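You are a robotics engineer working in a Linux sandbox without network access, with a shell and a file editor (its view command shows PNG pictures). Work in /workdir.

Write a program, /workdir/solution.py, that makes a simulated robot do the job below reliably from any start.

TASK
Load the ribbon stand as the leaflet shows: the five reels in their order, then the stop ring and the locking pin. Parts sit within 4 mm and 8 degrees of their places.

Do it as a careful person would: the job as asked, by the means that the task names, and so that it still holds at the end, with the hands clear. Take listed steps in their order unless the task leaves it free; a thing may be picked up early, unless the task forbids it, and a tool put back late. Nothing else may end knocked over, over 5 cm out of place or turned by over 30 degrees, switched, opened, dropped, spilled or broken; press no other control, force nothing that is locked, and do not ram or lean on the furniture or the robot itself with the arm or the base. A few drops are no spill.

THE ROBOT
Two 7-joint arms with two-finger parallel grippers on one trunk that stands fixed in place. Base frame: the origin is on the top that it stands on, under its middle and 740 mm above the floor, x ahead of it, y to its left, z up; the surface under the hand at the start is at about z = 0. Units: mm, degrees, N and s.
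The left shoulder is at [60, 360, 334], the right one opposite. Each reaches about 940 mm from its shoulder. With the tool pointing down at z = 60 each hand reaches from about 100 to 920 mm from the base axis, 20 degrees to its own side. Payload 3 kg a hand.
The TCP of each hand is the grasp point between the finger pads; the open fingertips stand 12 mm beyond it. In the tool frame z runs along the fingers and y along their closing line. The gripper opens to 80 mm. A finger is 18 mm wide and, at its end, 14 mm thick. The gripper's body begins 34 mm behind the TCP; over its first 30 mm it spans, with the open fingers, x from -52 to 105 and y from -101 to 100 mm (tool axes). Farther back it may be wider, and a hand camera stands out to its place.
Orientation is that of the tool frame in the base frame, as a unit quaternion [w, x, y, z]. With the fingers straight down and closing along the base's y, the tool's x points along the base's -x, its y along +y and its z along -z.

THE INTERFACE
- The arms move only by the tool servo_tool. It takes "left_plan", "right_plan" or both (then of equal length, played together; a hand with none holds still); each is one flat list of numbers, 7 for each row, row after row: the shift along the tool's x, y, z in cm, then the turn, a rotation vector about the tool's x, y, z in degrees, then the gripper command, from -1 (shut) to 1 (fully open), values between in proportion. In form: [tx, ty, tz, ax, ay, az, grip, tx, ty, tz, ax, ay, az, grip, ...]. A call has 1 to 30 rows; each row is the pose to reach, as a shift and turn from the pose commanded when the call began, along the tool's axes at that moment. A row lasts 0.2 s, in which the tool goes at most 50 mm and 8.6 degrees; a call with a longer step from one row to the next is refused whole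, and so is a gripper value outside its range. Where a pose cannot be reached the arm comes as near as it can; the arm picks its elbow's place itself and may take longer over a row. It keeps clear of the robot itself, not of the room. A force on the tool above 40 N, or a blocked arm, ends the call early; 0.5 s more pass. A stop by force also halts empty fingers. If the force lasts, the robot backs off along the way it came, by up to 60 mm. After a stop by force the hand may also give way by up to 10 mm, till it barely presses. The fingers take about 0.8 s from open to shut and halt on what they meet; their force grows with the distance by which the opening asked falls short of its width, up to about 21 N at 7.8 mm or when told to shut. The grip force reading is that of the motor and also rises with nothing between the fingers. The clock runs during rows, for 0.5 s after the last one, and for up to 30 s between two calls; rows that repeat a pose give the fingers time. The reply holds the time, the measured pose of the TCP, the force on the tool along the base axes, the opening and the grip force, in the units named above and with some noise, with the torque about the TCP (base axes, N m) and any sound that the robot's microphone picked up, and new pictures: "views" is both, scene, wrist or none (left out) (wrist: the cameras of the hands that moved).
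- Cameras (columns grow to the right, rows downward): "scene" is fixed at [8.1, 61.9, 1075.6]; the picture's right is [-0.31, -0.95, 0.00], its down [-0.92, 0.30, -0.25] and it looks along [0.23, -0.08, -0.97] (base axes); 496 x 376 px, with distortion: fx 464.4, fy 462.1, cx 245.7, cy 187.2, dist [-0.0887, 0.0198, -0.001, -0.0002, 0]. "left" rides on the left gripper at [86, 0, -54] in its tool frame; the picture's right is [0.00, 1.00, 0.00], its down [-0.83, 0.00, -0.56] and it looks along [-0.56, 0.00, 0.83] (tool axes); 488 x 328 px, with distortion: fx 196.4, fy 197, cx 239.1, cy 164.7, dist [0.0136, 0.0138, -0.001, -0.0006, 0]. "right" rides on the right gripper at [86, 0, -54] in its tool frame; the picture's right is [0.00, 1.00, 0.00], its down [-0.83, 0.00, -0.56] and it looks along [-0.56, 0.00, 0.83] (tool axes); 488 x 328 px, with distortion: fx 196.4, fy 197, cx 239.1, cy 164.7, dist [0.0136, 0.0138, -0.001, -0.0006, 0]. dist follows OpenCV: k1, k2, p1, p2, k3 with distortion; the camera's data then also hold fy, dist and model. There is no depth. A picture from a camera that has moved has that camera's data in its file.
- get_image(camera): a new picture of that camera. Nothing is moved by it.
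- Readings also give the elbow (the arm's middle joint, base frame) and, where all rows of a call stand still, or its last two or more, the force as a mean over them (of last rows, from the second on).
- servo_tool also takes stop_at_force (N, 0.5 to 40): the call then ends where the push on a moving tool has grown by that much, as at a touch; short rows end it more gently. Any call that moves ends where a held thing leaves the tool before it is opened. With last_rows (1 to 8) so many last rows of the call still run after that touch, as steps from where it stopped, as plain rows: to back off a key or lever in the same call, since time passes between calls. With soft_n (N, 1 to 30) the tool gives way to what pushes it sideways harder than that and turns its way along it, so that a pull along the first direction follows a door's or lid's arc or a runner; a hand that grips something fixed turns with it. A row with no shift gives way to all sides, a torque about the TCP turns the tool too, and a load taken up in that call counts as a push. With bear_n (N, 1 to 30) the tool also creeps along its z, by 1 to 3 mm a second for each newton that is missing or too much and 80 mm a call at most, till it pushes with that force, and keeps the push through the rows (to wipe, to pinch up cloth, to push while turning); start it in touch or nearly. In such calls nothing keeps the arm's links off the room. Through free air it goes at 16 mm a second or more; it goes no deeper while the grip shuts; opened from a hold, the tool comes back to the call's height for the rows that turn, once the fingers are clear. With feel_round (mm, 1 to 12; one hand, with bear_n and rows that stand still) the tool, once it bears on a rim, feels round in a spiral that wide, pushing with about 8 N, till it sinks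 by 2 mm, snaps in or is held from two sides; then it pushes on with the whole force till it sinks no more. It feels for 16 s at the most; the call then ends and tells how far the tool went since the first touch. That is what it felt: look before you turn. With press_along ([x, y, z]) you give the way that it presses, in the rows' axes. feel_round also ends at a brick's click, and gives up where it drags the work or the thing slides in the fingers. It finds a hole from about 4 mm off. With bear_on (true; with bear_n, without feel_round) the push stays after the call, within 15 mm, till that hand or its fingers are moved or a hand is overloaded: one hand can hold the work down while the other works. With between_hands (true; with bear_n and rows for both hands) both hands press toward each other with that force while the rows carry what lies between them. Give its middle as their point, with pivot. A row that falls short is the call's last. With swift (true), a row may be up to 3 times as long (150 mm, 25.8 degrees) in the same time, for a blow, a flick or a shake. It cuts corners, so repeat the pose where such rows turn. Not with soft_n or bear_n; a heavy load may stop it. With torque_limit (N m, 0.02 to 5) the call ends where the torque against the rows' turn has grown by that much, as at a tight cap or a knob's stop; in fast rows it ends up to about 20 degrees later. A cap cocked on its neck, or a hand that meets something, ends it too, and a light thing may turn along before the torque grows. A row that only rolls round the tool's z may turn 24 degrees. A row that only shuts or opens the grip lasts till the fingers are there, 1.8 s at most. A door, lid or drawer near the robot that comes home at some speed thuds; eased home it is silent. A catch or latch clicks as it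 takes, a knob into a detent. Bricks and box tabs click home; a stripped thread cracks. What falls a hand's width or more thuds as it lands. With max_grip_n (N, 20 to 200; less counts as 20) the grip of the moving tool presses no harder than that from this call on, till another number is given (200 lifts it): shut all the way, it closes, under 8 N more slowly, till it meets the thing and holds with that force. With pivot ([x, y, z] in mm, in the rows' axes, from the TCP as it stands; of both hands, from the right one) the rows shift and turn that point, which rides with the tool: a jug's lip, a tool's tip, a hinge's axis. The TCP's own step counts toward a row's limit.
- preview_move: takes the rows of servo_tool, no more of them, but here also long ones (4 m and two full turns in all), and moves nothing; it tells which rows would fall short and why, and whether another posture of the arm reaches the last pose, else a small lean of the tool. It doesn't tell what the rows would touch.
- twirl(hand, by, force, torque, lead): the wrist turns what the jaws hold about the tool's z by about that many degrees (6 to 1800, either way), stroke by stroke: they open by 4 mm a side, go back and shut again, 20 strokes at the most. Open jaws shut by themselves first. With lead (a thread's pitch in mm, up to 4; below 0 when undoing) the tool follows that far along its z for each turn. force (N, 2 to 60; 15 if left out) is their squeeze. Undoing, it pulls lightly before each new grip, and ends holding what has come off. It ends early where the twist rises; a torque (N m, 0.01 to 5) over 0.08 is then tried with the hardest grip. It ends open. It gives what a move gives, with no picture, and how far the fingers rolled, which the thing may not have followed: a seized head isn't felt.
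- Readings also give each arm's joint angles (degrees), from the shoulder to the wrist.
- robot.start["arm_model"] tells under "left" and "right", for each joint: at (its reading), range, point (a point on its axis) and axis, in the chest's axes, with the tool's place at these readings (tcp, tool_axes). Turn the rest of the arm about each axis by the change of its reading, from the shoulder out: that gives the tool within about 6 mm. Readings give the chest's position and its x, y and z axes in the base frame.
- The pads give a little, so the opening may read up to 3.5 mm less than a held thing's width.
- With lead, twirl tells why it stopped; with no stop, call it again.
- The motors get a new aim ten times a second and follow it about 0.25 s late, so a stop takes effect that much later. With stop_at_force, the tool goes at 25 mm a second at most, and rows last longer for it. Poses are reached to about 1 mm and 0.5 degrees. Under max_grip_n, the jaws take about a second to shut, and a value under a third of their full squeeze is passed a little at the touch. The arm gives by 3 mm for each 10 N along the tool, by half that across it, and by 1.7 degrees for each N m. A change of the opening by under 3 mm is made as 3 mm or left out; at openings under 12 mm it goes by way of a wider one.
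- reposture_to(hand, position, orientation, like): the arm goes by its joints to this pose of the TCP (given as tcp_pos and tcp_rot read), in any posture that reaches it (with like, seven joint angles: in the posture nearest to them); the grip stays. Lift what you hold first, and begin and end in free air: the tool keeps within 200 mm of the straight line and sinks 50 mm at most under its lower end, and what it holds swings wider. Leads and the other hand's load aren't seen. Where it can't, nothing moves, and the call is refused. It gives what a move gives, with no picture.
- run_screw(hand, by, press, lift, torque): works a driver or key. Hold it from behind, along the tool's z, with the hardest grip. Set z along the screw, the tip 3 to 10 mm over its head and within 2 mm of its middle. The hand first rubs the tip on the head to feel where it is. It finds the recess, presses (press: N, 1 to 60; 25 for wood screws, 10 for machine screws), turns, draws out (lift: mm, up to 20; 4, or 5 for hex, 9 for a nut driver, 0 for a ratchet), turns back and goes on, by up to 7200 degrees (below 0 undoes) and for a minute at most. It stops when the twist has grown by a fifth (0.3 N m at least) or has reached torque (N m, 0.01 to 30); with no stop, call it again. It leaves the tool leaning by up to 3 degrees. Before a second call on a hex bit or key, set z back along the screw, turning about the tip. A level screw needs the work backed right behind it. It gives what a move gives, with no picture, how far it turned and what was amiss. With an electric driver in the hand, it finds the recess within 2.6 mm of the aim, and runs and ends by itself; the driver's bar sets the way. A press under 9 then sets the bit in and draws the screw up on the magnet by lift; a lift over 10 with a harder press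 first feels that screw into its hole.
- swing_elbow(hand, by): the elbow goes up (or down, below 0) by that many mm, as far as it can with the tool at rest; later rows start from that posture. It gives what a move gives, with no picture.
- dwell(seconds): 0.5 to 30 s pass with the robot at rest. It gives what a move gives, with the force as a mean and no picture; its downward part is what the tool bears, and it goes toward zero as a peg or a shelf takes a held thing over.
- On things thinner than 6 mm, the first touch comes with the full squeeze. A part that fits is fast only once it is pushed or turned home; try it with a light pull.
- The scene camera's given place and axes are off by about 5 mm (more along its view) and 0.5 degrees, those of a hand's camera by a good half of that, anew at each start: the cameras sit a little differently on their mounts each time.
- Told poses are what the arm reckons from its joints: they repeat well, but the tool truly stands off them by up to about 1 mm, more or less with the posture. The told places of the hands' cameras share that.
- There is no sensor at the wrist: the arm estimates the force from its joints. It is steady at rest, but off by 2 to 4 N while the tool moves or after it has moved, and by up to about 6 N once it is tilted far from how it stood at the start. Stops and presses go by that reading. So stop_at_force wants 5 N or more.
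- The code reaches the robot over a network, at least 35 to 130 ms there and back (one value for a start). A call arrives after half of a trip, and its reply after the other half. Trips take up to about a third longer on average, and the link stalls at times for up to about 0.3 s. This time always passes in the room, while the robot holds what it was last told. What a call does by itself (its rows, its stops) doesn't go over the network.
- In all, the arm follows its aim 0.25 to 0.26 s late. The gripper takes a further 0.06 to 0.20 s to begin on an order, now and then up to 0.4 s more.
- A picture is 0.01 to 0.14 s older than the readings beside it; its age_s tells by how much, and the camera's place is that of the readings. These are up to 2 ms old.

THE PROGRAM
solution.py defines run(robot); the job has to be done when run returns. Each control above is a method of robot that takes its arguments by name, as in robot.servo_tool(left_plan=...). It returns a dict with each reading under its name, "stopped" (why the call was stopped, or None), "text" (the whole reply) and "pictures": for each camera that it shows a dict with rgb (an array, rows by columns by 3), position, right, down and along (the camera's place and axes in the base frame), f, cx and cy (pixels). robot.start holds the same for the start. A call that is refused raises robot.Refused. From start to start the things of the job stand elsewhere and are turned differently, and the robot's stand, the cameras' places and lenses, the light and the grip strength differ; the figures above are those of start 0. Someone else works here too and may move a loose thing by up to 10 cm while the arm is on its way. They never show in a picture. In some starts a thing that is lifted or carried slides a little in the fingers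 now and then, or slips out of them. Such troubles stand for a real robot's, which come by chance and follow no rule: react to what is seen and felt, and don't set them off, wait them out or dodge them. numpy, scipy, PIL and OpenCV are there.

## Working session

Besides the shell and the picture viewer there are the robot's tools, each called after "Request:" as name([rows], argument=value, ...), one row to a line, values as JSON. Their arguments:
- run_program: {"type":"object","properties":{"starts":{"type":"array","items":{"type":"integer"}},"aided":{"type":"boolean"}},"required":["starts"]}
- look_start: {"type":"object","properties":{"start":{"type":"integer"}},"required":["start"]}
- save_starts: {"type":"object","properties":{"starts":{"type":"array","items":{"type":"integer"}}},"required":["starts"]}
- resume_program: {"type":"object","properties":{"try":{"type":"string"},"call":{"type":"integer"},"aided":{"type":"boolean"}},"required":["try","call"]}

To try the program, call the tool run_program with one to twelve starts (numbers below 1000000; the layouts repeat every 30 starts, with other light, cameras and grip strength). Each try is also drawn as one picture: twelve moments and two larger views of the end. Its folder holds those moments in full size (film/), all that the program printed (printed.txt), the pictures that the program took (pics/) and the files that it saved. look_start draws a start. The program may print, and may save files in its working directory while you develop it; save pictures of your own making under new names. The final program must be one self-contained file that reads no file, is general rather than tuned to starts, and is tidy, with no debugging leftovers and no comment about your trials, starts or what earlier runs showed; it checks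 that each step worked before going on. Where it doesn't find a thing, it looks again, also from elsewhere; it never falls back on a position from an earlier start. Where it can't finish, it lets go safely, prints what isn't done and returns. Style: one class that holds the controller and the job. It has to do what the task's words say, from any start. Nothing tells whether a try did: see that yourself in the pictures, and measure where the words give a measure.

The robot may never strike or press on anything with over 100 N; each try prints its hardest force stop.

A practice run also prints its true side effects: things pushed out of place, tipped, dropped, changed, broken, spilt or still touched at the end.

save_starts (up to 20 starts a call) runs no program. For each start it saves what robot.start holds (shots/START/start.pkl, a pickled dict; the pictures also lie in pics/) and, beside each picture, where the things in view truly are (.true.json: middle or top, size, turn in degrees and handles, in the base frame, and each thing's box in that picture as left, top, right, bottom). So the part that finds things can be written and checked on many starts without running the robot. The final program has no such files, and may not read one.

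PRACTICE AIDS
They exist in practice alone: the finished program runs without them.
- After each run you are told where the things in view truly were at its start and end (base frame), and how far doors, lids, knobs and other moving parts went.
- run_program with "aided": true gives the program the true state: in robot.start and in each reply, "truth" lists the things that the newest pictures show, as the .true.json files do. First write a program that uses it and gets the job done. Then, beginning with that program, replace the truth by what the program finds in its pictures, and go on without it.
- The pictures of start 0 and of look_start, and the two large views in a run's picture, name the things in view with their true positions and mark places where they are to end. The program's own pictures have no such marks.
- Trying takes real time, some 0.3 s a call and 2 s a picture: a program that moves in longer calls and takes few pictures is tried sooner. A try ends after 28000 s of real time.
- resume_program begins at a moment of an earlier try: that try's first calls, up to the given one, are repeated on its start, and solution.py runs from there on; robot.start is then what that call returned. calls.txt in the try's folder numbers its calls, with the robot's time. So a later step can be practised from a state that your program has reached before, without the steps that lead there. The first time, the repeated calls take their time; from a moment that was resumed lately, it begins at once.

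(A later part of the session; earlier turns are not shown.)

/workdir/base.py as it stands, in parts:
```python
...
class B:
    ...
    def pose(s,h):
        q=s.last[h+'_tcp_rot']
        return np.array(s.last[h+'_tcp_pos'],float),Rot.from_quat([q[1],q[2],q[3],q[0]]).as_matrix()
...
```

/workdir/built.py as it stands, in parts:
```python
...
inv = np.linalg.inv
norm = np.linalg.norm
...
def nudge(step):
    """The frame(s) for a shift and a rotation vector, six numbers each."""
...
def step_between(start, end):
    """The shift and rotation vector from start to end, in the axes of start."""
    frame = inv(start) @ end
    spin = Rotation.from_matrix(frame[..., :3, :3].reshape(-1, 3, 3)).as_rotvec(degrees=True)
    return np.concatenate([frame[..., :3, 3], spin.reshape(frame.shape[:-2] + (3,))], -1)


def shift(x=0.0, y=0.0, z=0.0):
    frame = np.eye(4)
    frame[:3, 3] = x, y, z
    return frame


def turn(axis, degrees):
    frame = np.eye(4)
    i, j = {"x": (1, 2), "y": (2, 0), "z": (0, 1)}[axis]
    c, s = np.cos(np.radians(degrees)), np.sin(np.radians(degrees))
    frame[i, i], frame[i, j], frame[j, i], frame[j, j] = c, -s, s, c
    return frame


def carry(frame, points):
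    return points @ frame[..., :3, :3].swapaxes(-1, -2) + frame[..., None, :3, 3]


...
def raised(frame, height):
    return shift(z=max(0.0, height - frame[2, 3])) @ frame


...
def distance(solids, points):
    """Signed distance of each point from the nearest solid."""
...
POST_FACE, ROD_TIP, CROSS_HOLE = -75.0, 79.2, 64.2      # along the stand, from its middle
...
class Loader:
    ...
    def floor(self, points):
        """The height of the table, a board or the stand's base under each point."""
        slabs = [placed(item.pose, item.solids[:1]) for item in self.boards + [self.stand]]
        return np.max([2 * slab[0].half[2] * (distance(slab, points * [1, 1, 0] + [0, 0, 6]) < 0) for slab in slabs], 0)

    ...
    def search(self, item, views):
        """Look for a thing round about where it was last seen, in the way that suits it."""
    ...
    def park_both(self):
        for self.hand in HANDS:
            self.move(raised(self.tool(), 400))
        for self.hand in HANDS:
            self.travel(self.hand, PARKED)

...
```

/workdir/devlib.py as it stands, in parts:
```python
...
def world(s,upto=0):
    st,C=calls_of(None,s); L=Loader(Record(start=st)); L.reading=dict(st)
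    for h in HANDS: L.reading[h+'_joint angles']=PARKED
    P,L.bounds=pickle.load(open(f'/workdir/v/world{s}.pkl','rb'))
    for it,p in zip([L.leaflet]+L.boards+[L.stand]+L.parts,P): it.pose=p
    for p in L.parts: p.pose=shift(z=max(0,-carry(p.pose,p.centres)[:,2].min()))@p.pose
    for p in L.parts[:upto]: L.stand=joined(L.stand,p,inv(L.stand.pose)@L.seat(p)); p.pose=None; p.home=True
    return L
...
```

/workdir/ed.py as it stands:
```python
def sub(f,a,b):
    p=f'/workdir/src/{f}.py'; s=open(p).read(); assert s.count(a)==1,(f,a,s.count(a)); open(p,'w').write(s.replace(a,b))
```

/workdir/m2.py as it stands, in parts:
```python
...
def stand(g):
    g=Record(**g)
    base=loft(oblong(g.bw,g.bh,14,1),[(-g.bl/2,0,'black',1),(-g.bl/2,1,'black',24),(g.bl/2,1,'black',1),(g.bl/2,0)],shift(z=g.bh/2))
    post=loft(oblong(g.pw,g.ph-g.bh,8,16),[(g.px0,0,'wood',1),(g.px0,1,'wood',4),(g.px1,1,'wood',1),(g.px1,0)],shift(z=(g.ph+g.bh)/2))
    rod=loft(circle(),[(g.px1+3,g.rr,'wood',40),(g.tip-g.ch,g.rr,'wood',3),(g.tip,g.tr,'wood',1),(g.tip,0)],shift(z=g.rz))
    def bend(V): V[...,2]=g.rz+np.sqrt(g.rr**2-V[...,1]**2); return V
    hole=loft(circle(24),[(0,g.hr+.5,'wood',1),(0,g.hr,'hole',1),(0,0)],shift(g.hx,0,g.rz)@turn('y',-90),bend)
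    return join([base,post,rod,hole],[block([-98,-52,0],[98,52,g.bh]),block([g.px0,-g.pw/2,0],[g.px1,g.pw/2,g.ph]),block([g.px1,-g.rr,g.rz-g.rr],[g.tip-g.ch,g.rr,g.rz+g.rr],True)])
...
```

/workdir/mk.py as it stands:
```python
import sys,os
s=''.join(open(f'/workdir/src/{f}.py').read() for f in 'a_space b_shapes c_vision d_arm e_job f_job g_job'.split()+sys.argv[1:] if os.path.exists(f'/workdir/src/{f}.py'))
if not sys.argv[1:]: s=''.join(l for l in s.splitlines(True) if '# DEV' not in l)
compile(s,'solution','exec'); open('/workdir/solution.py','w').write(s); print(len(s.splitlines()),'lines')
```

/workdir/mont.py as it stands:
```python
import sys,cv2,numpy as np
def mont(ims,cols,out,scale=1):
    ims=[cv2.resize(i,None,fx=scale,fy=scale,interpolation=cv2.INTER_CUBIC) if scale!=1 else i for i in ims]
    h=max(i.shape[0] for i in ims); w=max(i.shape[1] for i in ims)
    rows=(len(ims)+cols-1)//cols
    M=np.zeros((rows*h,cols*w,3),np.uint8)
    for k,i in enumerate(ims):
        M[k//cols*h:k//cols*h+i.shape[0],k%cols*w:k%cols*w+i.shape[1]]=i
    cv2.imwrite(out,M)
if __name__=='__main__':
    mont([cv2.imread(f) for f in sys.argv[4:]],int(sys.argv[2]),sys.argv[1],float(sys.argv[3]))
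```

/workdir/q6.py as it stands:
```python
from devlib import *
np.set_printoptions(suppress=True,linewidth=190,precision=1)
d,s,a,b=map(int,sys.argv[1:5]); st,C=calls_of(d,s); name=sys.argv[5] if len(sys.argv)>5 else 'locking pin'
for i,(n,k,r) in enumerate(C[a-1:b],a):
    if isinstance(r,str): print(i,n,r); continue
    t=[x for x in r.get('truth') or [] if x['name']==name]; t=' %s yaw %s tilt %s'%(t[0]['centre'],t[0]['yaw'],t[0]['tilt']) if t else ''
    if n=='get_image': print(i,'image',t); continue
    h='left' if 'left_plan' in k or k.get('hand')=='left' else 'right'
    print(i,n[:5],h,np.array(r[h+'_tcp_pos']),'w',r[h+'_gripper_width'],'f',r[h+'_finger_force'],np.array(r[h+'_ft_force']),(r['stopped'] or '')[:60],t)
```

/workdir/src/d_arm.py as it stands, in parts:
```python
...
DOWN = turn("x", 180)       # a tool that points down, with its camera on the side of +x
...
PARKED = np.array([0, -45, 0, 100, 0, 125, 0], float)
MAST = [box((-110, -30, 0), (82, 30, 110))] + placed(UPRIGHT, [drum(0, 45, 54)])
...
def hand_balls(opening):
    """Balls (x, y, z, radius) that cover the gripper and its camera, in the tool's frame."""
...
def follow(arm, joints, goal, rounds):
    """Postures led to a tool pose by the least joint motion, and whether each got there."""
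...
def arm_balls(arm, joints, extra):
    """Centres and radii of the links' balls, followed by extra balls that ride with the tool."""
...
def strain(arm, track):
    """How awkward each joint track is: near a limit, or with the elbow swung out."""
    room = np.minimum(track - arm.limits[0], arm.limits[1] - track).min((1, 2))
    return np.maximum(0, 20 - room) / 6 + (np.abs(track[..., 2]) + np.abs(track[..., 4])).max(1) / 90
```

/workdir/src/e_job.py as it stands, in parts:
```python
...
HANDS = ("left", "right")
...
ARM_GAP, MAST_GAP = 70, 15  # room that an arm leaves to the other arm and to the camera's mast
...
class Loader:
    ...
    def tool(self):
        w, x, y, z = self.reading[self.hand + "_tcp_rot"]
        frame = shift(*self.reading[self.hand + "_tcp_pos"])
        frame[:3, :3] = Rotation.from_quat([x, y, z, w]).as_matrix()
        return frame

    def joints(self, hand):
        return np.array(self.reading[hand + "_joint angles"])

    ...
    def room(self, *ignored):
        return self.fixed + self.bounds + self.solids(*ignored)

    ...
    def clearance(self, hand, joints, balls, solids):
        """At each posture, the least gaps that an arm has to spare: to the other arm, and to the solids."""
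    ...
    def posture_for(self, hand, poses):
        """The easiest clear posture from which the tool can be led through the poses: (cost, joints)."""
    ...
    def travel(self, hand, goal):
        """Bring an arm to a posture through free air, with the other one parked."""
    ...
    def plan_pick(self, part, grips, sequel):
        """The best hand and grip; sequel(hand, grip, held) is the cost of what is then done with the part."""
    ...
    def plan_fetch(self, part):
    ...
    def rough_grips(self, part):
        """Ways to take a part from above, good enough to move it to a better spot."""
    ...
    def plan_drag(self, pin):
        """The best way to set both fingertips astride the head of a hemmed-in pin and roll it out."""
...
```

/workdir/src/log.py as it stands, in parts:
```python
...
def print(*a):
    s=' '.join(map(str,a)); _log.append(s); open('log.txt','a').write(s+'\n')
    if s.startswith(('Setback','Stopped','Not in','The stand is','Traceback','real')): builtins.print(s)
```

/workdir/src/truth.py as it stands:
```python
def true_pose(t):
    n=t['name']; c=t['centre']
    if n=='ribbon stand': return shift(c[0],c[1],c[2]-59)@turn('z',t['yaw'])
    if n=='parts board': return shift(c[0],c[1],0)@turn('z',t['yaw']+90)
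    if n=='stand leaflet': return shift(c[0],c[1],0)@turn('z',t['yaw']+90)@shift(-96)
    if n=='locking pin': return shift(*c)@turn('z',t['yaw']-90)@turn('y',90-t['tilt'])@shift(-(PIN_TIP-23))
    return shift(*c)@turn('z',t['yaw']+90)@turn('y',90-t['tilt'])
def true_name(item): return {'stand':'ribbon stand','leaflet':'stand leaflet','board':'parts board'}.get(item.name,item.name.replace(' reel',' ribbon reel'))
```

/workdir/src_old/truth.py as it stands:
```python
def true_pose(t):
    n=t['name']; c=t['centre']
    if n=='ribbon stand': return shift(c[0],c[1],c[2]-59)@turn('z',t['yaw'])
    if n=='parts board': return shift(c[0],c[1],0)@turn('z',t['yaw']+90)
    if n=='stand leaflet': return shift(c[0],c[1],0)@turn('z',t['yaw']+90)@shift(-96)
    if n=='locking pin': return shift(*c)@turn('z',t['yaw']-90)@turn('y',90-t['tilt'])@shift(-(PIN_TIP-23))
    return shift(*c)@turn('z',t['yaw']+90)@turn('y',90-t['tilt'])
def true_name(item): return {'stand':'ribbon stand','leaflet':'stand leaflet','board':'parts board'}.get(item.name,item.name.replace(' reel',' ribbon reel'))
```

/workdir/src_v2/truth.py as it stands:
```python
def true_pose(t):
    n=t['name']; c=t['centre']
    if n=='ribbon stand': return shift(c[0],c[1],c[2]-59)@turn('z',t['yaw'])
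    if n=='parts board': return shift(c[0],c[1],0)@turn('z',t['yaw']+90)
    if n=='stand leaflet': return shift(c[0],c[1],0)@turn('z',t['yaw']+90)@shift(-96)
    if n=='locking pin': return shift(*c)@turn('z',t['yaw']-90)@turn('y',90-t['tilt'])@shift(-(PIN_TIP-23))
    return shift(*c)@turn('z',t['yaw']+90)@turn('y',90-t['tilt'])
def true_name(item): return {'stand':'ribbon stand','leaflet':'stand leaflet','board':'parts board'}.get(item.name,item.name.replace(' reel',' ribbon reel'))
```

```bash
cd /workdir && export OMP_NUM_THREADS=1 OPENBLAS_NUM_THREADS=1; awk '/pick pink reel/{f=1} f' runs/021_start33/log.txt | cut -c1-190 | grep -v "furn\|loose [sbl]" | head -30; python3 q6.py 21 33 132 175 "pink ribbon reel" | cut -c1-150 | awk '{k=$(NF-6) $(NF-5) $(NF-4); if(k!=p) print; p=k}'
```

```text
[114] t188 pick pink reel left cost 1.3 key [0 0] open 72 tool z [ -0.  -0. -10.]
   [117] loose pink reel n1 share 0.82 ratio 0.62 area 1853 [0.82, 0.83, 0.82, 0.83] d[-0.2  0.6  2.5  0.  -0.3 -0.2] ERR[ 0.1  1.2 -0.3] tilt 90.3/90
   [119] loose pink reel n2 share 0.88 ratio 0.55 area 6667 [0.88, 0.88, 0.88, 0.88] d[-0.1 -0.3  0.1 -0.  -0.1 -0.1] ERR[ 0.4  1.1 -0.1] tilt 90.4/90
   [121] loose pink reel n3 share 0.88 ratio 0.45 area 19800 [0.88, 0.88, 0.88, 0.89] d[0.1 0.3 0.1 0.  0.1 0.1] ERR[0.  1.1 0. ] tilt 90.3/90
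[125] t206 hang pink reel left cost 0.2
   [127] held pink reel n1 share 0.95 ratio 0.43 area 13072 [0.95, 0.94] d[-0.8  0.1 -0.   0.   0.   0.3] ERR[0.2 0.6 0.4] tilt 90.7/90
  [128] stopped: stopped in row 11 (left hand): the held thing left the tool; the commanded pose is now the measured one
Setback: the pink reel slipped out of the fingers.
[129] t213 survey
   [140] loose* pink reel n4 share 0.78 ratio 0.36 area 1917 [0.78, 0.78, 0.78, 0.78] ERR[-1.  -0.7  0.1] tilt 0.1/180
   [140] loose* blue reel n4 share 0.70 ratio 0.45 area 1222 [0.7, 0.71, 0.7, 0.73] ERR[-1.4 -1.   0.4] tilt 90.0/90
   [140] loose* stop ring n4 share 0.75 ratio 0.70 area 466 [0.75, 0.75, 0.79, 0.78] ERR[-1.3 -0.2 -4.3] tilt 90.0/90
   [140] loose* locking pin n4 share 0.90 ratio 0.77 area 324 [0.9, 0.91, 0.86, 0.88] ERR[-1.2  0.9 -0.4] tilt 90.0/90
Setback: no grip can bring the pink reel to the stand.
[140] t229 survey
   [151] loose* pink reel n4 share 0.48 ratio 0.32 area 371 [0.35, 0.48, 0.5, 0.53] ERR[-0.8 -0.1 18.4] tilt 90.0/180
   [151] loose* blue reel n4 share 0.70 ratio 0.48 area 959 [0.7, 0.7, 0.7, 0.69] ERR[-0.1 -0.1 -2. ] tilt 90.0/90
   [151] loose* stop ring n4 share 0.60 ratio 0.66 area 370 [0.6, 0.58, 0.57, 0.6] ERR[1.4 2.7 3.5] tilt 90.0/90
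   [151] loose* locking pin n4 share 0.82 ratio 0.75 area 190 [0.82, 0.82, 0.85, 0.71] ERR[-0.   0.7  0.2] tilt 90.0/90
[151] t262 pick pink reel left cost 8.4 key [12  0] open 72 tool z [-3.2 -3.1 -8.9]
   [154] loose pink reel n1 share 0.33 ratio 0.22 area 1422 [0.33, 0.24, 0.35, 0.37] REJECTED
   [154] loose pink reel n1 share 0.33 ratio 0.22 area 1422 [0.33, 0.31, 0.35, 0.37] REJECTED
   [154] loose* pink reel n1 share 0.96 ratio 0.43 area 1966 [0.27, 0.96, 0.45, 0.42] ERR[-1.2  0.4  1. ] tilt 179.9/180
Setback: the pink reel has moved.
Setback: no grip can bring the pink reel to the stand.
[154] t292 survey
   [164] loose* pink reel n4 share 0.97 ratio 0.43 area 1837 [0.97, 0.97, 0.97, 0.97] ERR[-0.5 -0.3  0.1] tilt 0.1/180
   [164] loose* blue reel n4 share 0.76 ratio 0.51 area 967 [0.76, 0.75, 0.82, 0.68] ERR[-1.  -1.9 -2.8] tilt 90.0/90
   [164] loose* stop ring n4 share 0.83 ratio 0.75 area 770 [0.83, 0.82, 0.82, 0.82] ERR[-0.2  0.4 -2.3] tilt 90.0/90
   [164] loose* locking pin n4 share 0.80 ratio 0.76 area 313 [0.8, 0.79, 0.8, 0.79] ERR[-0.6  1.1 -0.4] tilt 90.0/90
132 servo left [400.1 399.9 379.5] w 79.6 f 0.1 [-0.4 -1.3  0.7]   [179.0, -185.0, 10.0] yaw 78.0 tilt 180
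```

```bash
cd /workdir && export OMP_NUM_THREADS=1 OPENBLAS_NUM_THREADS=1; awk '/locking pin left|locking pin right/{f=1} f' runs/021_start49/log.txt | grep "Setback\|^\[" | cut -c1-190; python3 q6.py 21 49 225 330 | cut -c1-150 | awk '{k=$(NF-6) $(NF-5) $(NF-4); if(k!=p) print; p=k}';  grep "Setback\|^\[" runs/021_start52/log.txt | tail -n 22
```

```text
[219] t362 pick locking pin left cost 9.1 key [120   0] open 50 tool z [  0.  -0. -10.]
Setback: the locking pin has moved.
[222] t375 pick locking pin left cost 9.5 key [110   0] open 59 tool z [  0.  -0. -10.]
Setback: the fingers did not close on the locking pin.
[234] t403 pick locking pin left cost 10.8 key [100   0] open 62 tool z [  0.  -0. -10.]
Setback: there is no room for the fingers round the locking pin.
[237] t420 pick locking pin left cost 10.9 key [110   0] open 59 tool z [  0.  -0. -10.]
Setback: the fingers did not close on the locking pin.
[249] t455 pick locking pin right cost 11.4 key [280   0] open 62 tool z [ -0.   0. -10.]
Setback: there is no room for the fingers round the locking pin.
[255] t482 pick locking pin left cost 11.3 key [110   0] open 51 tool z [  0.  -0. -10.]
Setback: the locking pin has moved.
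[261] t505 pick locking pin right cost 10.7 key [100   0] open 62 tool z [  0.  -0. -10.]
Setback: there is no room for the fingers round the locking pin.
[267] t531 pick locking pin left cost 12.0 key [120   0] open 41 tool z [  0.  -0. -10.]
[281] t576 set_down
[284] t589 release
[287] t593 pick locking pin right cost 11.3 key [40  0] open 36 tool z [ 4.5  4.5 -7.7]
Setback: the locking pin has moved.
[298] t626 pick locking pin left cost 3.9 key [180   0] open 35 tool z [ -0.   0. -10.]
[313] t666 set_down
[316] t676 release
[319] t680 pick locking pin right cost 11.3 key [45  0] open 36 tool z [ 5.   5.  -7.1]
[333] t718 insert_pin right cost 6.0
[344] t735 release
[347] t738 push_home locking pin
[354] t752 clear_away
225 image  [481.0, 103.0, 10.0] yaw 170.0 tilt 90
231 servo left [485.2 107.1  13.6] w 33.9 f 37.6 [-0.1  0.7  1.1]   [480.0, 100.0, 10.0] yaw 169.0 tilt 89
246 servo left [485.9 103.4  12.6] w 33.9 f 37.9 [0.7 2.  1.3]   [481.0, 97.0, 10.0] yaw 168.0 tilt 90
247 servo left [485.9 103.4  12.6] w 58.9 f 0.0 [0.4 2.  1.2]   [480.0, 96.0, 10.0] yaw 170.0 tilt 90
279 servo left [489.2 111.3  17.1] w 20.7 f 38.4 [1.7 1.8 1.5]   [480.0, 95.0, 10.0] yaw 170.0 tilt 90
280 servo left [488.8 111.4  41.9] w 20.7 f 37.9 [1.  2.3 0.8]   [480.0, 96.0, 35.0] yaw 170.0 tilt 90
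281 servo left [489.2 111.7 175.4] w 20.7 f 37.9 [-0.1  2.1  0.1]   [480.0, 96.0, 168.0] yaw 170.0 tilt 90
282 repos left [534.3 284.1 175.1] w 20.7 f 38.1 [1.1 1.6 0.7]   [551.0, 291.0, 168.0] yaw -48.0 tilt 90
283 servo left [534.  283.5  22. ] w 20.7 f 38.4 [-0.2  1.6  2.9]   [551.0, 291.0, 15.0] yaw -48.0 tilt 90
284 servo left [534.4 283.6  17.2] w 20.7 f 37.9 [-0.3  1.2  2.8] stopped in row 6 (left hand): the force on the tool changed   [551.0, 291.0, 10.0] y
285 servo left [533.8 283.8  17.1] w 28.9 f 0.1 [-0.3  0.7  1.3]   [551.0, 291.0, 10.0] yaw -48.0 tilt 90
295 servo right [512.7 256.4  58.4] w 35.9 f 0.1 [-2.5  0.5  2.3]   [591.0, 202.0, 10.0] yaw 136.0 tilt 90
311 servo left [582.6 191.7  13.8] w 18.3 f 37.9 [ 0.3 -0.2  1.5]   [592.0, 201.0, 10.0] yaw 136.0 tilt 90
312 servo left [582.3 191.8  38.2] w 18.3 f 38.2 [0.5 1.  0.1]   [591.0, 201.0, 34.0] yaw 136.0 tilt 90
313 servo left [581.1 191.9 175.1] w 18.3 f 37.4 [ 0.7 -0.7  0.3]   [590.0, 201.0, 171.0] yaw 136.0 tilt 90
314 repos left [539.9 280.1 175.7] w 18.3 f 38.3 [0.2 1.3 0.3]   [549.0, 289.0, 172.0] yaw 135.0 tilt 90
315 servo left [540.1 279.6  19.6] w 18.3 f 38.1 [ 0.  -0.1  2.1]   [549.0, 289.0, 16.0] yaw 135.0 tilt 90
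316 servo left [540.5 279.6  13.8] w 18.3 f 38.5 [0.2 1.3 3.4] stopped in row 6 (left hand): the force on the tool changed   [550.0, 289.0, 10.0] yaw 
317 servo left [540.5 279.6  13.7] w 26.5 f 0.1 [0.3 1.3 2.8]   [551.0, 287.0, 10.0] yaw 135.0 tilt 90
[176] t298 pick blue reel left cost 0.5 key [0 0] open 72 tool z [  0.   0. -10.]
[187] t317 hang blue reel left cost 0.2
[194] t329 release
[197] t332 push_home blue reel
[205] t344 push_home blue reel
[208] t346 pick stop ring right cost 2.7 key [0 0] open 52 tool z [-2.1 -0.2 -9.8]
[222] t372 hang stop ring right cost 0.3
[229] t384 release
[232] t387 push_home stop ring
[240] t399 push_home stop ring
[243] t401 pick locking pin right cost 10.1 key [160  20] open 37 tool z [-0.3 -3.4 -9.4]
Setback: there is no room for the fingers round the locking pin.
Setback: no grip can bring the locking pin to the stand.
[250] t430 survey
[261] t470 pick locking pin right cost 12.0 key [160  20] open 37 tool z [-0.2 -3.4 -9.4]
[274] t524 set_down
[279] t538 release
[282] t542 pick locking pin left cost 7.4 key [40  0] open 36 tool z [ 0.  -6.4 -7.7]
[296] t570 insert_pin left cost 1.8
[304] t585 release
[307] t588 push_home locking pin
[313] t599 clear_away
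```

```bash
cd /workdir && grep -h "REFUSED\|text:\|stopped:" runs/0{09,10,11,12,13,14,15,16}*/printed.txt runs/02*/log.txt 2>/dev/null | sed 's/\[[0-9]*\]//; s/row [0-9]*/row N/' | cut -c1-260 | sort | uniq -c | sort -rn | head -20; grep -l "REFUSED\|text:" runs/*/printed.txt runs/02*/log.txt | tr '\n' ' '
```

```text
     18 REFUSED reposture_to it found no way there; nothing moved
     10    text: ["left hand out of reach, approached as far as the arm can: row N (row 1: the arm would meet the robot's body; short by 5.0 mm and 0.0 degrees)"]
      6    stopped: stopped in row N (left hand): the force on the tool changed by as much as was asked; the commanded pose now lies on the row's line, as far along as the tool got
      4    text: ["left hand out of reach, approached as far as the arm can: row N (row 1: the arm would meet the robot's body; short by 4.0 mm and 0.0 degrees)"]
      3    text: ["left hand out of reach, approached as far as the arm can: row N (row 15: the arm would meet the robot's body; short by 5.0 mm and 0.0 degrees)"]
      3    stopped: stopped in row N (right hand): the force on the tool changed by as much as was asked; the commanded pose now lies on the row's line, as far along as the tool got
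      2    stopped: stopped in row N (left hand): the held thing left the tool; the commanded pose is now the measured one
      1    text: time: 73.8
      1    text: time: 72.9
      1    text: time: 72.2
      1    text: time: 71.4
      1    text: ["left hand out of reach, approached as far as the arm can: row N (row 1: the arm would meet the robot's body; short by 3.0 mm and 0.0 degrees)"]
      1    text: ["left hand out of reach, approached as far as the arm can: row N (row 15: the arm would meet the robot's body; short by 6.0 mm and 0.0 degrees)"]
      1    text: ["left hand out of reach, approached as far as the arm can: row N (row 15: the arm would meet the robot's body; short by 4.0 mm and 0.0 degrees)"]
      1    stopped: stopped in row N (right hand): the held thing left the tool; the commanded pose is now the measured one
      1    stopped: stopped in row N (left hand): the arm was blocked (hand on something outside); the commanded pose is now the measured one
runs/008_start27/printed.txt runs/010_start1/printed.txt runs/016_start1/printed.txt runs/016_start11/printed.txt runs/016_start2/printed.txt 
```

```bash
cd /workdir && cat > src/x4.py <<'E'

import pickle
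def run(robot):
    L=Loader(robot); L.park_both(); rng=np.random.default_rng(1); out=[]
    L.bounds=[]
    for h,sg in (('left',-1),('right',1)):
        L.hand=L.hand if h=='right' else None
        c,j=L.posture_for(h,[shift(340,sg*150,300)@turn('z',180)@DOWN]); L.travel(h,j); T=L.tool(); q0=L.joints(h); arm=L.arms[h]; n=0
        while n<220:
            G=shift(rng.uniform(110,330),sg*rng.uniform(-120,470),rng.choice([20,40,130,175]))@turn('z',rng.uniform(0,360))@turn('y',rng.choice([0,0,20,-20,40]))@DOWN
            A=raised(G,200); q=q0[None]; ok=True
            for a,b in ((T,A),(A,G)):
                st=step_between(a,b)
                for k in range(1,21):
                    q,there=follow(arm,q,a@nudge(st*k/20),3)
            if not there[0] or np.any(q<arm.limits[0]+4) or np.any(q>arm.limits[1]-4): continue
            gap=L.clearance(h,q[0],hand_balls(80),L.fixed[1:])
            if gap.min()>25 or gap[0]<-75 or gap[1]<-25: continue
            plan=[float(v) for P in (A,G) for st in [step_between(T,P)] for v in (*st[:3]/10,*st[3:],1)]
            try: r=robot.preview_move(**{h+'_plan':plan})['text']
            except robot.Refused as e: r='REFUSED '+str(e)
            out.append((h,G,q[0],gap,r,L.joints(HANDS[h=='left']))); n+=1
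    pickle.dump(out,open('prev.pkl','wb'))
E
python3 mk.py x4
```

```text
1438 lines
```

Request:
run_program(starts=[0], aided=true)

```text
start 0: the program ran to its end; ended at 104 s after 450 calls; force stops 0; side effects: none; picture: runs/022_start0/film.png
truly, at the start (base frame, mm): ribbon stand middle [373.0, -66.0, 59.0], turned 35.0 degrees; red ribbon reel middle [445.0, -362.0, 39.0], turned -180.0 degrees; gold ribbon reel middle [335.0, 110.0, 39.0], turned 180.0 degrees; green ribbon reel middle [359.0, -273.0, 39.0], turned -180.0 degrees; pink ribbon reel middle [425.0, 200.0, 39.0], turned 180.0 degrees; blue ribbon reel middle [275.0, -364.0, 39.0], turned -180.0 degrees; stop ring middle [250.0, 110.0, 30.0], turned 180.0 degrees; locking pin middle [447.0, 275.0, 10.0], turned -90.0 degrees; stand leaflet middle [615.0, -80.0, 133.0], turned -90.0 degrees; parts board middle [359.0, -318.0, 8.0], turned -90.0 degrees; parts board middle [340.0, 160.0, 8.0], turned -90.0 degrees
truly, at the end (base frame, mm): ribbon stand middle [373.0, -66.0, 59.0], turned 35.0 degrees; gold ribbon reel middle [335.0, 110.0, 39.0], turned 180.0 degrees; green ribbon reel middle [359.0, -273.0, 39.0], turned -180.0 degrees; pink ribbon reel middle [425.0, 200.0, 39.0], turned 180.0 degrees; blue ribbon reel middle [275.0, -364.0, 39.0], turned -180.0 degrees; stop ring middle [250.0, 110.0, 30.0], turned 180.0 degrees; locking pin middle [447.0, 275.0, 10.0], turned -90.0 degrees; parts board middle [340.0, 160.0, 8.0], turned -90.0 degrees; stand leaflet middle [615.0, -80.0, 133.0], turned -90.0 degrees
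```

```bash
cd /workdir && python3 - <<'E'
import pickle,re,collections,numpy as np
O=pickle.load(open('runs/022_start0/prev.pkl','rb'))
c=collections.Counter(re.sub(r'[\d.]+','N',o[4])[:330] for o in O)
for k,v in c.most_common(8): print(v,k)
E
```

```text
362 every row is in reach
8 left hand would fall short: row N, N (row N: the arm would meet the other arm; short by N mm and N degrees; no clear posture reaches the last pose from here)
7 left hand would fall short: row N (row N: the arm would meet the other arm; short by N mm and N degrees; another posture of the arm reaches the last pose)
7 left hand would fall short: row N, N (row N: the arm would meet the other arm; short by N mm and N degrees; no clear posture reaches the last pose from here; it does with the tool turned by [-N, N, -N] degrees about the base axes)
6 left hand would fall short: row N, N (row N: the arm would meet the other arm; short by N mm and N degrees; no clear posture reaches the last pose from here; it does with the tool turned by [-N, N, N] degrees about the base axes)
5 right hand would fall short: row N (row N: the arm would meet the robot's body; short by N mm and N degrees; no clear posture reaches the last pose from here; it does with the tool turned by [-N, N, N] degrees about the base axes)
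4 left hand would fall short: row N (row N: the arm would meet the robot's body; short by N mm and N degrees; no clear posture reaches the last pose from here)
4 right hand would fall short: row N, N (row N: the arm would meet the other arm; short by N mm and N degrees; no clear posture reaches the last pose from here)
```

```bash
cd /workdir && export OMP_NUM_THREADS=1 OPENBLAS_NUM_THREADS=1; cat > q8.py <<'E'
from devlib import *
import re
np.set_printoptions(suppress=True,linewidth=190,precision=0)
O=pickle.load(open('runs/022_start0/prev.pkl','rb')); L=world(30)
rows=[]
for h,G,q,gap,r,qo in O:
    other=HANDS[h=='left']; around,g=arm_balls(L.arms[other],qo,hand_balls(80)[-9:]); c,rad=arm_balls(L.arms[h],q,hand_balls(80))
    D=norm(c[:,None]-around,axis=-1)-g-rad[:,None]; i,j=np.unravel_index(D.argmin(),D.shape)
    m=(distance(MAST,c)-rad)[6:]; b=(distance(L.arms[other].base,c)-rad)[6:]; ob=(distance(L.arms[h].base,c)-rad)[6:]
    why='ok' if 'every row' in r else re.search(r'row \d: ([^;]*)',r).group(1)[-14:]+' '+re.search(r'short by (\S*)',r).group(1)
    rows.append((h,D.min(),i,j,m.min(),m.argmin()+6,b.min(),ob.min(),why))
for lo in range(-10,100,10):
    R=[r for r in rows if lo<=r[1]<lo+10 and r[4]>15 and r[7]>15]; print('armgap',lo,len(R),sum(r[-1]!='ok' for r in R),[(int(r[2]),int(r[3]),r[-1][-8:]) for r in R if r[-1]!='ok'][:7])
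for lo in range(-10,40,10):
    R=[r for r in rows if lo<=r[4]<lo+10 and r[1]>70]; print('mast',lo,len(R),sum(r[-1]!='ok' for r in R),[(int(r[5]),r[-1][-8:]) for r in R if r[-1]!='ok'][:7])
for lo in range(-30,30,10):
    R=[r for r in rows if lo<=r[7]<lo+10 and r[1]>70 and r[4]>25]; print('own',lo,len(R),sum(r[-1]!='ok' for r in R),[r[-1] for r in R if r[-1]!='ok'][:4])
E
python3 q8.py
```

```text
armgap -10 8 7 [(149, 2, 'arm 97.0'), (15, 3, 'arm 34.0'), (131, 0, 'arm 44.0'), (16, 2, 'arm 18.0'), (18, 2, ' arm 5.0'), (13, 2, 'arm 22.0'), (149, 1, 'arm 11.0')]
armgap 0 36 23 [(149, 1, 'rm 160.0'), (142, 1, 'arm 62.0'), (18, 0, 'rm 135.0'), (15, 3, 'arm 72.0'), (149, 0, 'arm 37.0'), (17, 3, 'arm 89.0'), (15, 3, 'arm 22.0')]
armgap 10 33 14 [(142, 1, 'rm 120.0'), (149, 1, 'arm 24.0'), (142, 1, 'arm 70.0'), (142, 3, 'arm 23.0'), (17, 3, 'arm 37.0'), (149, 3, 'arm 24.0'), (15, 3, 'arm 49.0')]
armgap 20 28 12 [(109, 1, 'dy 130.0'), (149, 1, 'ody 53.0'), (18, 3, 'arm 97.0'), (111, 1, 'arm 18.0'), (18, 3, 'rm 112.0'), (15, 3, 'arm 70.0'), (142, 3, ' arm 7.0')]
armgap 30 45 8 [(142, 1, 'dy 104.0'), (15, 3, 'arm 14.0'), (109, 1, 'dy 114.0'), (18, 3, 'ody 78.0'), (110, 1, 'dy 129.0'), (109, 1, 'arm 32.0'), (15, 3, 'arm 24.0')]
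armgap 40 41 8 [(15, 0, 'arm 19.0'), (149, 0, 'arm 19.0'), (109, 1, 'ody 91.0'), (149, 1, 'arm 56.0'), (24, 1, 'ody 28.0'), (146, 1, 'ody 63.0'), (14, 2, 'ody 90.0')]
armgap 50 35 2 [(109, 1, 'ody 93.0'), (149, 1, 'ody 68.0')]
armgap 60 41 1 [(15, 3, 'arm 11.0')]
armgap 70 40 0 []
armgap 80 38 0 []
armgap 90 16 1 [(149, 1, 'ody 20.0')]
mast -10 19 2 [(149, 'ody 11.0'), (14, 'er) 15.0')]
mast 0 12 0 []
mast 10 22 0 []
mast 20 17 1 [(14, 'ody 20.0')]
mast 30 15 0 []
own -30 0 0 []
own -20 0 0 []
own -10 0 0 []
own 0 0 0 []
own 10 0 0 []
own 20 0 0 []
```

```bash
cd /workdir && export OMP_NUM_THREADS=1 OPENBLAS_NUM_THREADS=1 && python3 - <<'E'
from ed import sub
sub('e_job','''            gaps = self.clearance(hand, tracks, hand_balls(0)[-9:] * [1, 1, 1, 0.5], self.room()).min((1, 2))
            now = self.joints(hand) if hand == self.hand else PARKED
            costs = strain(arm, tracks) + np.maximum(0, 15 - gaps) / 10 + np.abs(tracks[:, 0] - now).max(1) / 400
            costs += (self.setbacks / 3 if hand == self.hand else 0.3) + self.chance.uniform(0, self.setbacks / 2)
            if gaps.max() > 0:
                best = np.argmin(np.where(gaps > 0, costs, np.inf))
                return costs[best], tracks[best, 0]
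        return np.inf, None
''','''            between, gaps = self.clearance(hand, tracks, hand_balls(0)[-9:] * [1, 1, 1, 0.5], self.room()).min(1).T
            now = self.joints(hand) if hand == self.hand else PARKED
            costs = strain(arm, tracks) + np.abs(tracks[:, 0] - now).max(1) / 400
            costs += np.maximum(0, 15 - gaps) / 10 + np.maximum(0, 10 - between) / 4
            costs += (self.setbacks / 3 if hand == self.hand else 0.3) + self.chance.uniform(0, self.setbacks / 2)
            costs[(gaps < 0) | (between < -ARM_GAP / 2)] = np.inf
            if costs.min() < np.inf:
                return costs.min(), tracks[costs.argmin(), 0]
        return np.inf, None
''')
sub('e_job','''            x, y, _ = carry(inv(tool), points).T
            between = y[np.abs(x) < 10]
''','''            x, y, _ = carry(inv(tool), points).T
            between = y[np.abs(x) < 11]
            if np.ptp(between) > np.ptp(y[np.abs(x) < 5]) + 3:
                continue
''')
E
cat > mc1.py <<'E'
from devlib import *
np.set_printoptions(suppress=True,linewidth=190,precision=0)
def scene(seed):
    rng=np.random.default_rng(seed); s=rng.integers(30,60); k=rng.integers(7); L=world(s,k); p=L.parts[k]
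    a,b=p.pose[:2,3],(L.stand.pose@shift(ROD_TIP+20))[:2,3]
    while True:
        xy=a+(b-a)*min(1,rng.uniform(0,1.5))+rng.normal(0,40,2); flat=rng.random()<.5 and p is not L.pin
        P=shift(*xy)@turn('z',rng.uniform(0,360))@turn('y',90*flat); pts=carry(P,p.centres); low=pts[pts[:,2]<pts[:,2].min()+.5]
        f=L.floor(low); 
        if np.ptp(f)>0: continue
        P=shift(z=f[0]-pts[:,2].min())@P
        if distance(L.room(p),carry(P,p.centres)).min()>-.1: break
    p.pose=P; return s,L,p,flat
if __name__=='__main__':
  for seed in eval(sys.argv[1]):
    s,L,p,flat=scene(seed); t=time.process_time(); plan=L.plan_fetch(p); out='%d s%d %s %s %s in stand %s direct %.1f'%(seed,s,p.name,'flat' if flat else 'rim',p.pose[:3,3],(inv(L.stand.pose)@p.pose)[:2,3],plan.cost)
    if plan.cost>10:
        r=L.plan_pick(p,L.rough_grips(p),lambda *a:0); out+=' rough %.1f'%r.cost
        if r.cost>8: d=L.plan_drag(p) if p is L.pin else Record(cost=np.inf); out+=' drag %.1f'%d.cost+' NONE'*int(min(r.cost,d.cost,plan.cost)==np.inf)
    print(out,'t%.0f'%(time.process_time()-t),flush=True)
E
(timeout 500 python3 mc1.py "range(0,200,2)" > v/m1.txt 2>&1 &) ; timeout 500 python3 mc1.py "range(1,200,2)" > v/m2.txt 2>&1; sleep 5; cat v/m1.txt v/m2.txt | wc -l;  cat v/m1.txt v/m2.txt | grep -c rough; cat v/m1.txt v/m2.txt | grep "drag"
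```

```text
200
103
2 s55 gold reel rim [ 283. -106.   40.] in stand [29. -5.] direct inf rough inf drag inf NONE t2
16 s46 pink reel rim [ 245. -115.   40.] in stand [48.  9.] direct inf rough inf drag inf NONE t2
38 s37 pink reel rim [ 343. -154.   40.] in stand [ 20. -21.] direct 17.8 rough inf drag inf t3
40 s46 stop ring rim [264. -99.  30.] in stand [24.  7.] direct inf rough inf drag inf NONE t2
58 s45 green reel rim [111. -43.  28.] in stand [135.  95.] direct inf rough inf drag inf NONE t2
68 s44 pink reel rim [298. -53.  40.] in stand [71.  2.] direct inf rough inf drag inf NONE t2
70 s49 green reel rim [ 204. -108.   40.] in stand [59. -1.] direct inf rough inf drag inf NONE t2
72 s58 stop ring rim [ 264. -115.   30.] in stand [ 62. -42.] direct 14.0 rough 9.5 drag inf t3
74 s35 locking pin rim [303. -54.  22.] in stand [ 32. -23.] direct inf rough inf drag inf NONE t4
76 s46 stop ring flat [ 237. -116.   18.] in stand [55.  6.] direct inf rough inf drag inf NONE t9
80 s57 stop ring flat [129. -22.   6.] in stand [121. -35.] direct inf rough inf drag inf NONE t9
84 s49 stop ring rim [ 73. -49.  18.] in stand [202.   8.] direct inf rough inf drag inf NONE t3
88 s45 gold reel rim [153.  31.  28.] in stand [144.  10.] direct inf rough inf drag inf NONE t3
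96 s54 stop ring rim [ 163. -185.   18.] in stand [149.  62.] direct 11.1 rough 13.5 drag inf t6
124 s56 stop ring rim [ 339. -108.   30.] in stand [ 50. -42.] direct inf rough inf drag inf NONE t2
128 s51 blue reel flat [338. -53.  25.] in stand [-16. -11.] direct inf rough inf drag inf NONE t10
138 s49 blue reel rim [ 114. -133.   28.] in stand [127.  64.] direct 12.5 rough 11.3 drag inf t4
146 s56 stop ring rim [303. -35.  30.] in stand [22. 34.] direct inf rough inf drag inf NONE t3
160 s31 pink reel rim [ 318. -107.   40.] in stand [41. 14.] direct inf rough inf drag inf NONE t2
172 s40 gold reel flat [191. -67.  22.] in stand [47. -0.] direct inf rough inf drag inf NONE t10
174 s40 locking pin rim [117. -47.  10.] in stand [120.  25.] direct inf rough inf drag inf NONE t5
184 s40 red reel rim [187. -92.  40.] in stand [37. 23.] direct inf rough inf drag inf NONE t2
196 s37 locking pin rim [374. -92.  22.] in stand [-45.   2.] direct inf rough inf drag inf NONE t5
198 s42 stop ring rim [308. -69.  30.] in stand [36. 42.] direct inf rough 23.8 drag inf t3
9 s42 locking pin rim [277. -21.  22.] in stand [84. 10.] direct inf rough inf drag inf NONE t3
15 s57 blue reel rim [  65. -100.   28.] in stand [118.  66.] direct inf rough inf drag inf NONE t3
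17 s52 stop ring flat [207.  61.   6.] in stand [-55.  75.] direct inf rough inf drag inf NONE t8
21 s39 stop ring rim [277. -59.  30.] in stand [ 1. 36.] direct inf rough inf drag inf NONE t2
29 s58 red reel rim [ 173. -267.   44.] in stand [159. 106.] direct 15.2 rough 8.7 drag inf t5
35 s33 green reel rim [ 268. -142.   40.] in stand [61. -1.] direct inf rough inf drag inf NONE t2
39 s59 pink reel rim [205. -20.  40.] in stand [ 48. -26.] direct inf rough inf drag inf NONE t2
41 s49 locking pin rim [168. -70.  10.] in stand [109. -18.] direct inf rough inf drag inf NONE t4
45 s57 blue reel rim [147. -99.  40.] in stand [56. 12.] direct inf rough inf drag inf NONE t2
47 s32 stop ring rim [344. -98.  30.] in stand [ -4. -33.] direct inf rough inf drag inf NONE t2
91 s52 gold reel rim [293. -60.  40.] in stand [ 51. -29.] direct inf rough inf drag inf NONE t2
105 s38 blue reel flat [252. -77.  25.] in stand [ 58. -10.] direct inf rough inf drag inf NONE t10
107 s33 blue reel rim [ 209. -408.   44.] in stand [228. 215.] direct 11.2 rough inf drag inf t6
125 s43 stop ring flat [375. -66.  18.] in stand [58. 21.] direct inf rough inf drag inf NONE t10
127 s45 red reel flat [144.   3.  13.] in stand [135.  38.] direct inf rough inf drag inf NONE t11
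131 s43 blue reel rim [ 440. -102.   28.] in stand [131.   7.] direct inf rough 8.4 drag inf t2
133 s45 locking pin rim [167.  17.  10.] in stand [124.  13.] direct inf rough 9.5 drag inf t3
143 s57 green reel rim [ 143. -115.   40.] in stand [49. 26.] direct inf rough inf drag inf NONE t3
161 s59 pink reel rim [202. -37.  40.] in stand [45. -8.] direct inf rough inf drag inf NONE t2
173 s54 red reel rim [ 236. -104.   40.] in stand [59.  1.] direct inf rough inf drag inf NONE t2
179 s59 locking pin rim [118. -25.  10.] in stand [128.   9.] direct inf rough inf drag inf NONE t4
181 s50 stop ring rim [ 288. -115.   30.] in stand [ 14. -32.] direct inf rough inf drag inf NONE t2
183 s59 locking pin rim [215. -61.  22.] in stand [25.  9.] direct inf rough inf drag inf NONE t3
191 s33 locking pin rim [ 277. -180.   22.] in stand [69. 37.] direct inf rough inf drag inf NONE t4
```

```bash
cd /workdir && export OMP_NUM_THREADS=1 OPENBLAS_NUM_THREADS=1 && python3 - <<'E'
from ed import sub
sub('e_job','(0, 20, -20, 35, -35), (0, 3, -3, 6, -6)','(0, 20, -20, 35, -35, 50, -50, 65, -65), (0, 3, -3, 6, -6)')
E
S=$(cat v/m1.txt v/m2.txt | grep NONE | cut -d' ' -f1 | tr '\n' ','); (timeout 560 python3 mc1.py "[$S][::2]" > v/m3.txt 2>&1 &) ; timeout 560 python3 mc1.py "[$S][1::2]" > v/m4.txt 2>&1; sleep 15; cat v/m3.txt v/m4.txt
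```

```text
2 s55 gold reel rim [ 283. -106.   40.] in stand [29. -5.] direct inf rough 12.2 drag inf t3
40 s46 stop ring rim [264. -99.  30.] in stand [24.  7.] direct inf rough inf drag inf NONE t3
68 s44 pink reel rim [298. -53.  40.] in stand [71.  2.] direct inf rough 8.4 drag inf t2
74 s35 locking pin rim [303. -54.  22.] in stand [ 32. -23.] direct inf rough inf drag inf NONE t7
80 s57 stop ring flat [129. -22.   6.] in stand [121. -35.] direct inf rough inf drag inf NONE t15
88 s45 gold reel rim [153.  31.  28.] in stand [144.  10.] direct inf rough inf drag inf NONE t4
128 s51 blue reel flat [338. -53.  25.] in stand [-16. -11.] direct inf rough inf drag inf NONE t11
160 s31 pink reel rim [ 318. -107.   40.] in stand [41. 14.] direct inf rough 9.8 drag inf t2
174 s40 locking pin rim [117. -47.  10.] in stand [120.  25.] direct inf rough inf drag inf NONE t7
196 s37 locking pin rim [374. -92.  22.] in stand [-45.   2.] direct inf rough inf drag inf NONE t6
15 s57 blue reel rim [  65. -100.   28.] in stand [118.  66.] direct inf rough inf drag inf NONE t3
21 s39 stop ring rim [277. -59.  30.] in stand [ 1. 36.] direct inf rough 4.7 t2
39 s59 pink reel rim [205. -20.  40.] in stand [ 48. -26.] direct inf rough inf drag inf NONE t3
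45 s57 blue reel rim [147. -99.  40.] in stand [56. 12.] direct inf rough inf drag inf NONE t3
91 s52 gold reel rim [293. -60.  40.] in stand [ 51. -29.] direct inf rough 7.2 t2
125 s43 stop ring flat [375. -66.  18.] in stand [58. 21.] direct inf rough inf drag inf NONE t14
143 s57 green reel rim [ 143. -115.   40.] in stand [49. 26.] direct inf rough inf drag inf NONE t3
173 s54 red reel rim [ 236. -104.   40.] in stand [59.  1.] direct inf rough inf drag inf NONE t3
181 s50 stop ring rim [ 288. -115.   30.] in stand [ 14. -32.] direct inf rough 11.5 drag inf t3
191 s33 locking pin rim [ 277. -180.   22.] in stand [69. 37.] direct inf rough 13.5 drag inf t6
16 s46 pink reel rim [ 245. -115.   40.] in stand [48.  9.] direct inf rough inf drag inf NONE t3
58 s45 green reel rim [111. -43.  28.] in stand [135.  95.] direct inf rough inf drag inf NONE t3
70 s49 green reel rim [ 204. -108.   40.] in stand [59. -1.] direct inf rough 10.7 drag inf t3
76 s46 stop ring flat [ 237. -116.   18.] in stand [55.  6.] direct inf rough inf drag inf NONE t15
84 s49 stop ring rim [ 73. -49.  18.] in stand [202.   8.] direct inf rough inf drag inf NONE t3
124 s56 stop ring rim [ 339. -108.   30.] in stand [ 50. -42.] direct inf rough 4.2 t2
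146 s56 stop ring rim [303. -35.  30.] in stand [22. 34.] direct inf rough 5.3 t2
172 s40 gold reel flat [191. -67.  22.] in stand [47. -0.] direct inf rough 3.9 t7
184 s40 red reel rim [187. -92.  40.] in stand [37. 23.] direct inf rough inf drag inf NONE t3
9 s42 locking pin rim [277. -21.  22.] in stand [84. 10.] direct inf rough 11.6 drag inf t5
17 s52 stop ring flat [207.  61.   6.] in stand [-55.  75.] direct inf rough inf drag inf NONE t14
35 s33 green reel rim [ 268. -142.   40.] in stand [61. -1.] direct inf rough 13.4 drag inf t3
41 s49 locking pin rim [168. -70.  10.] in stand [109. -18.] direct inf rough inf drag inf NONE t6
47 s32 stop ring rim [344. -98.  30.] in stand [ -4. -33.] direct inf rough 5.5 t2
105 s38 blue reel flat [252. -77.  25.] in stand [ 58. -10.] direct inf rough 4.0 t7
127 s45 red reel flat [144.   3.  13.] in stand [135.  38.] direct inf rough inf drag inf NONE t11
161 s59 pink reel rim [202. -37.  40.] in stand [45. -8.] direct inf rough inf drag inf NONE t3
179 s59 locking pin rim [118. -25.  10.] in stand [128.   9.] direct inf rough inf drag inf NONE t6
183 s59 locking pin rim [215. -61.  22.] in stand [25.  9.] direct inf rough inf drag inf NONE t6
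```

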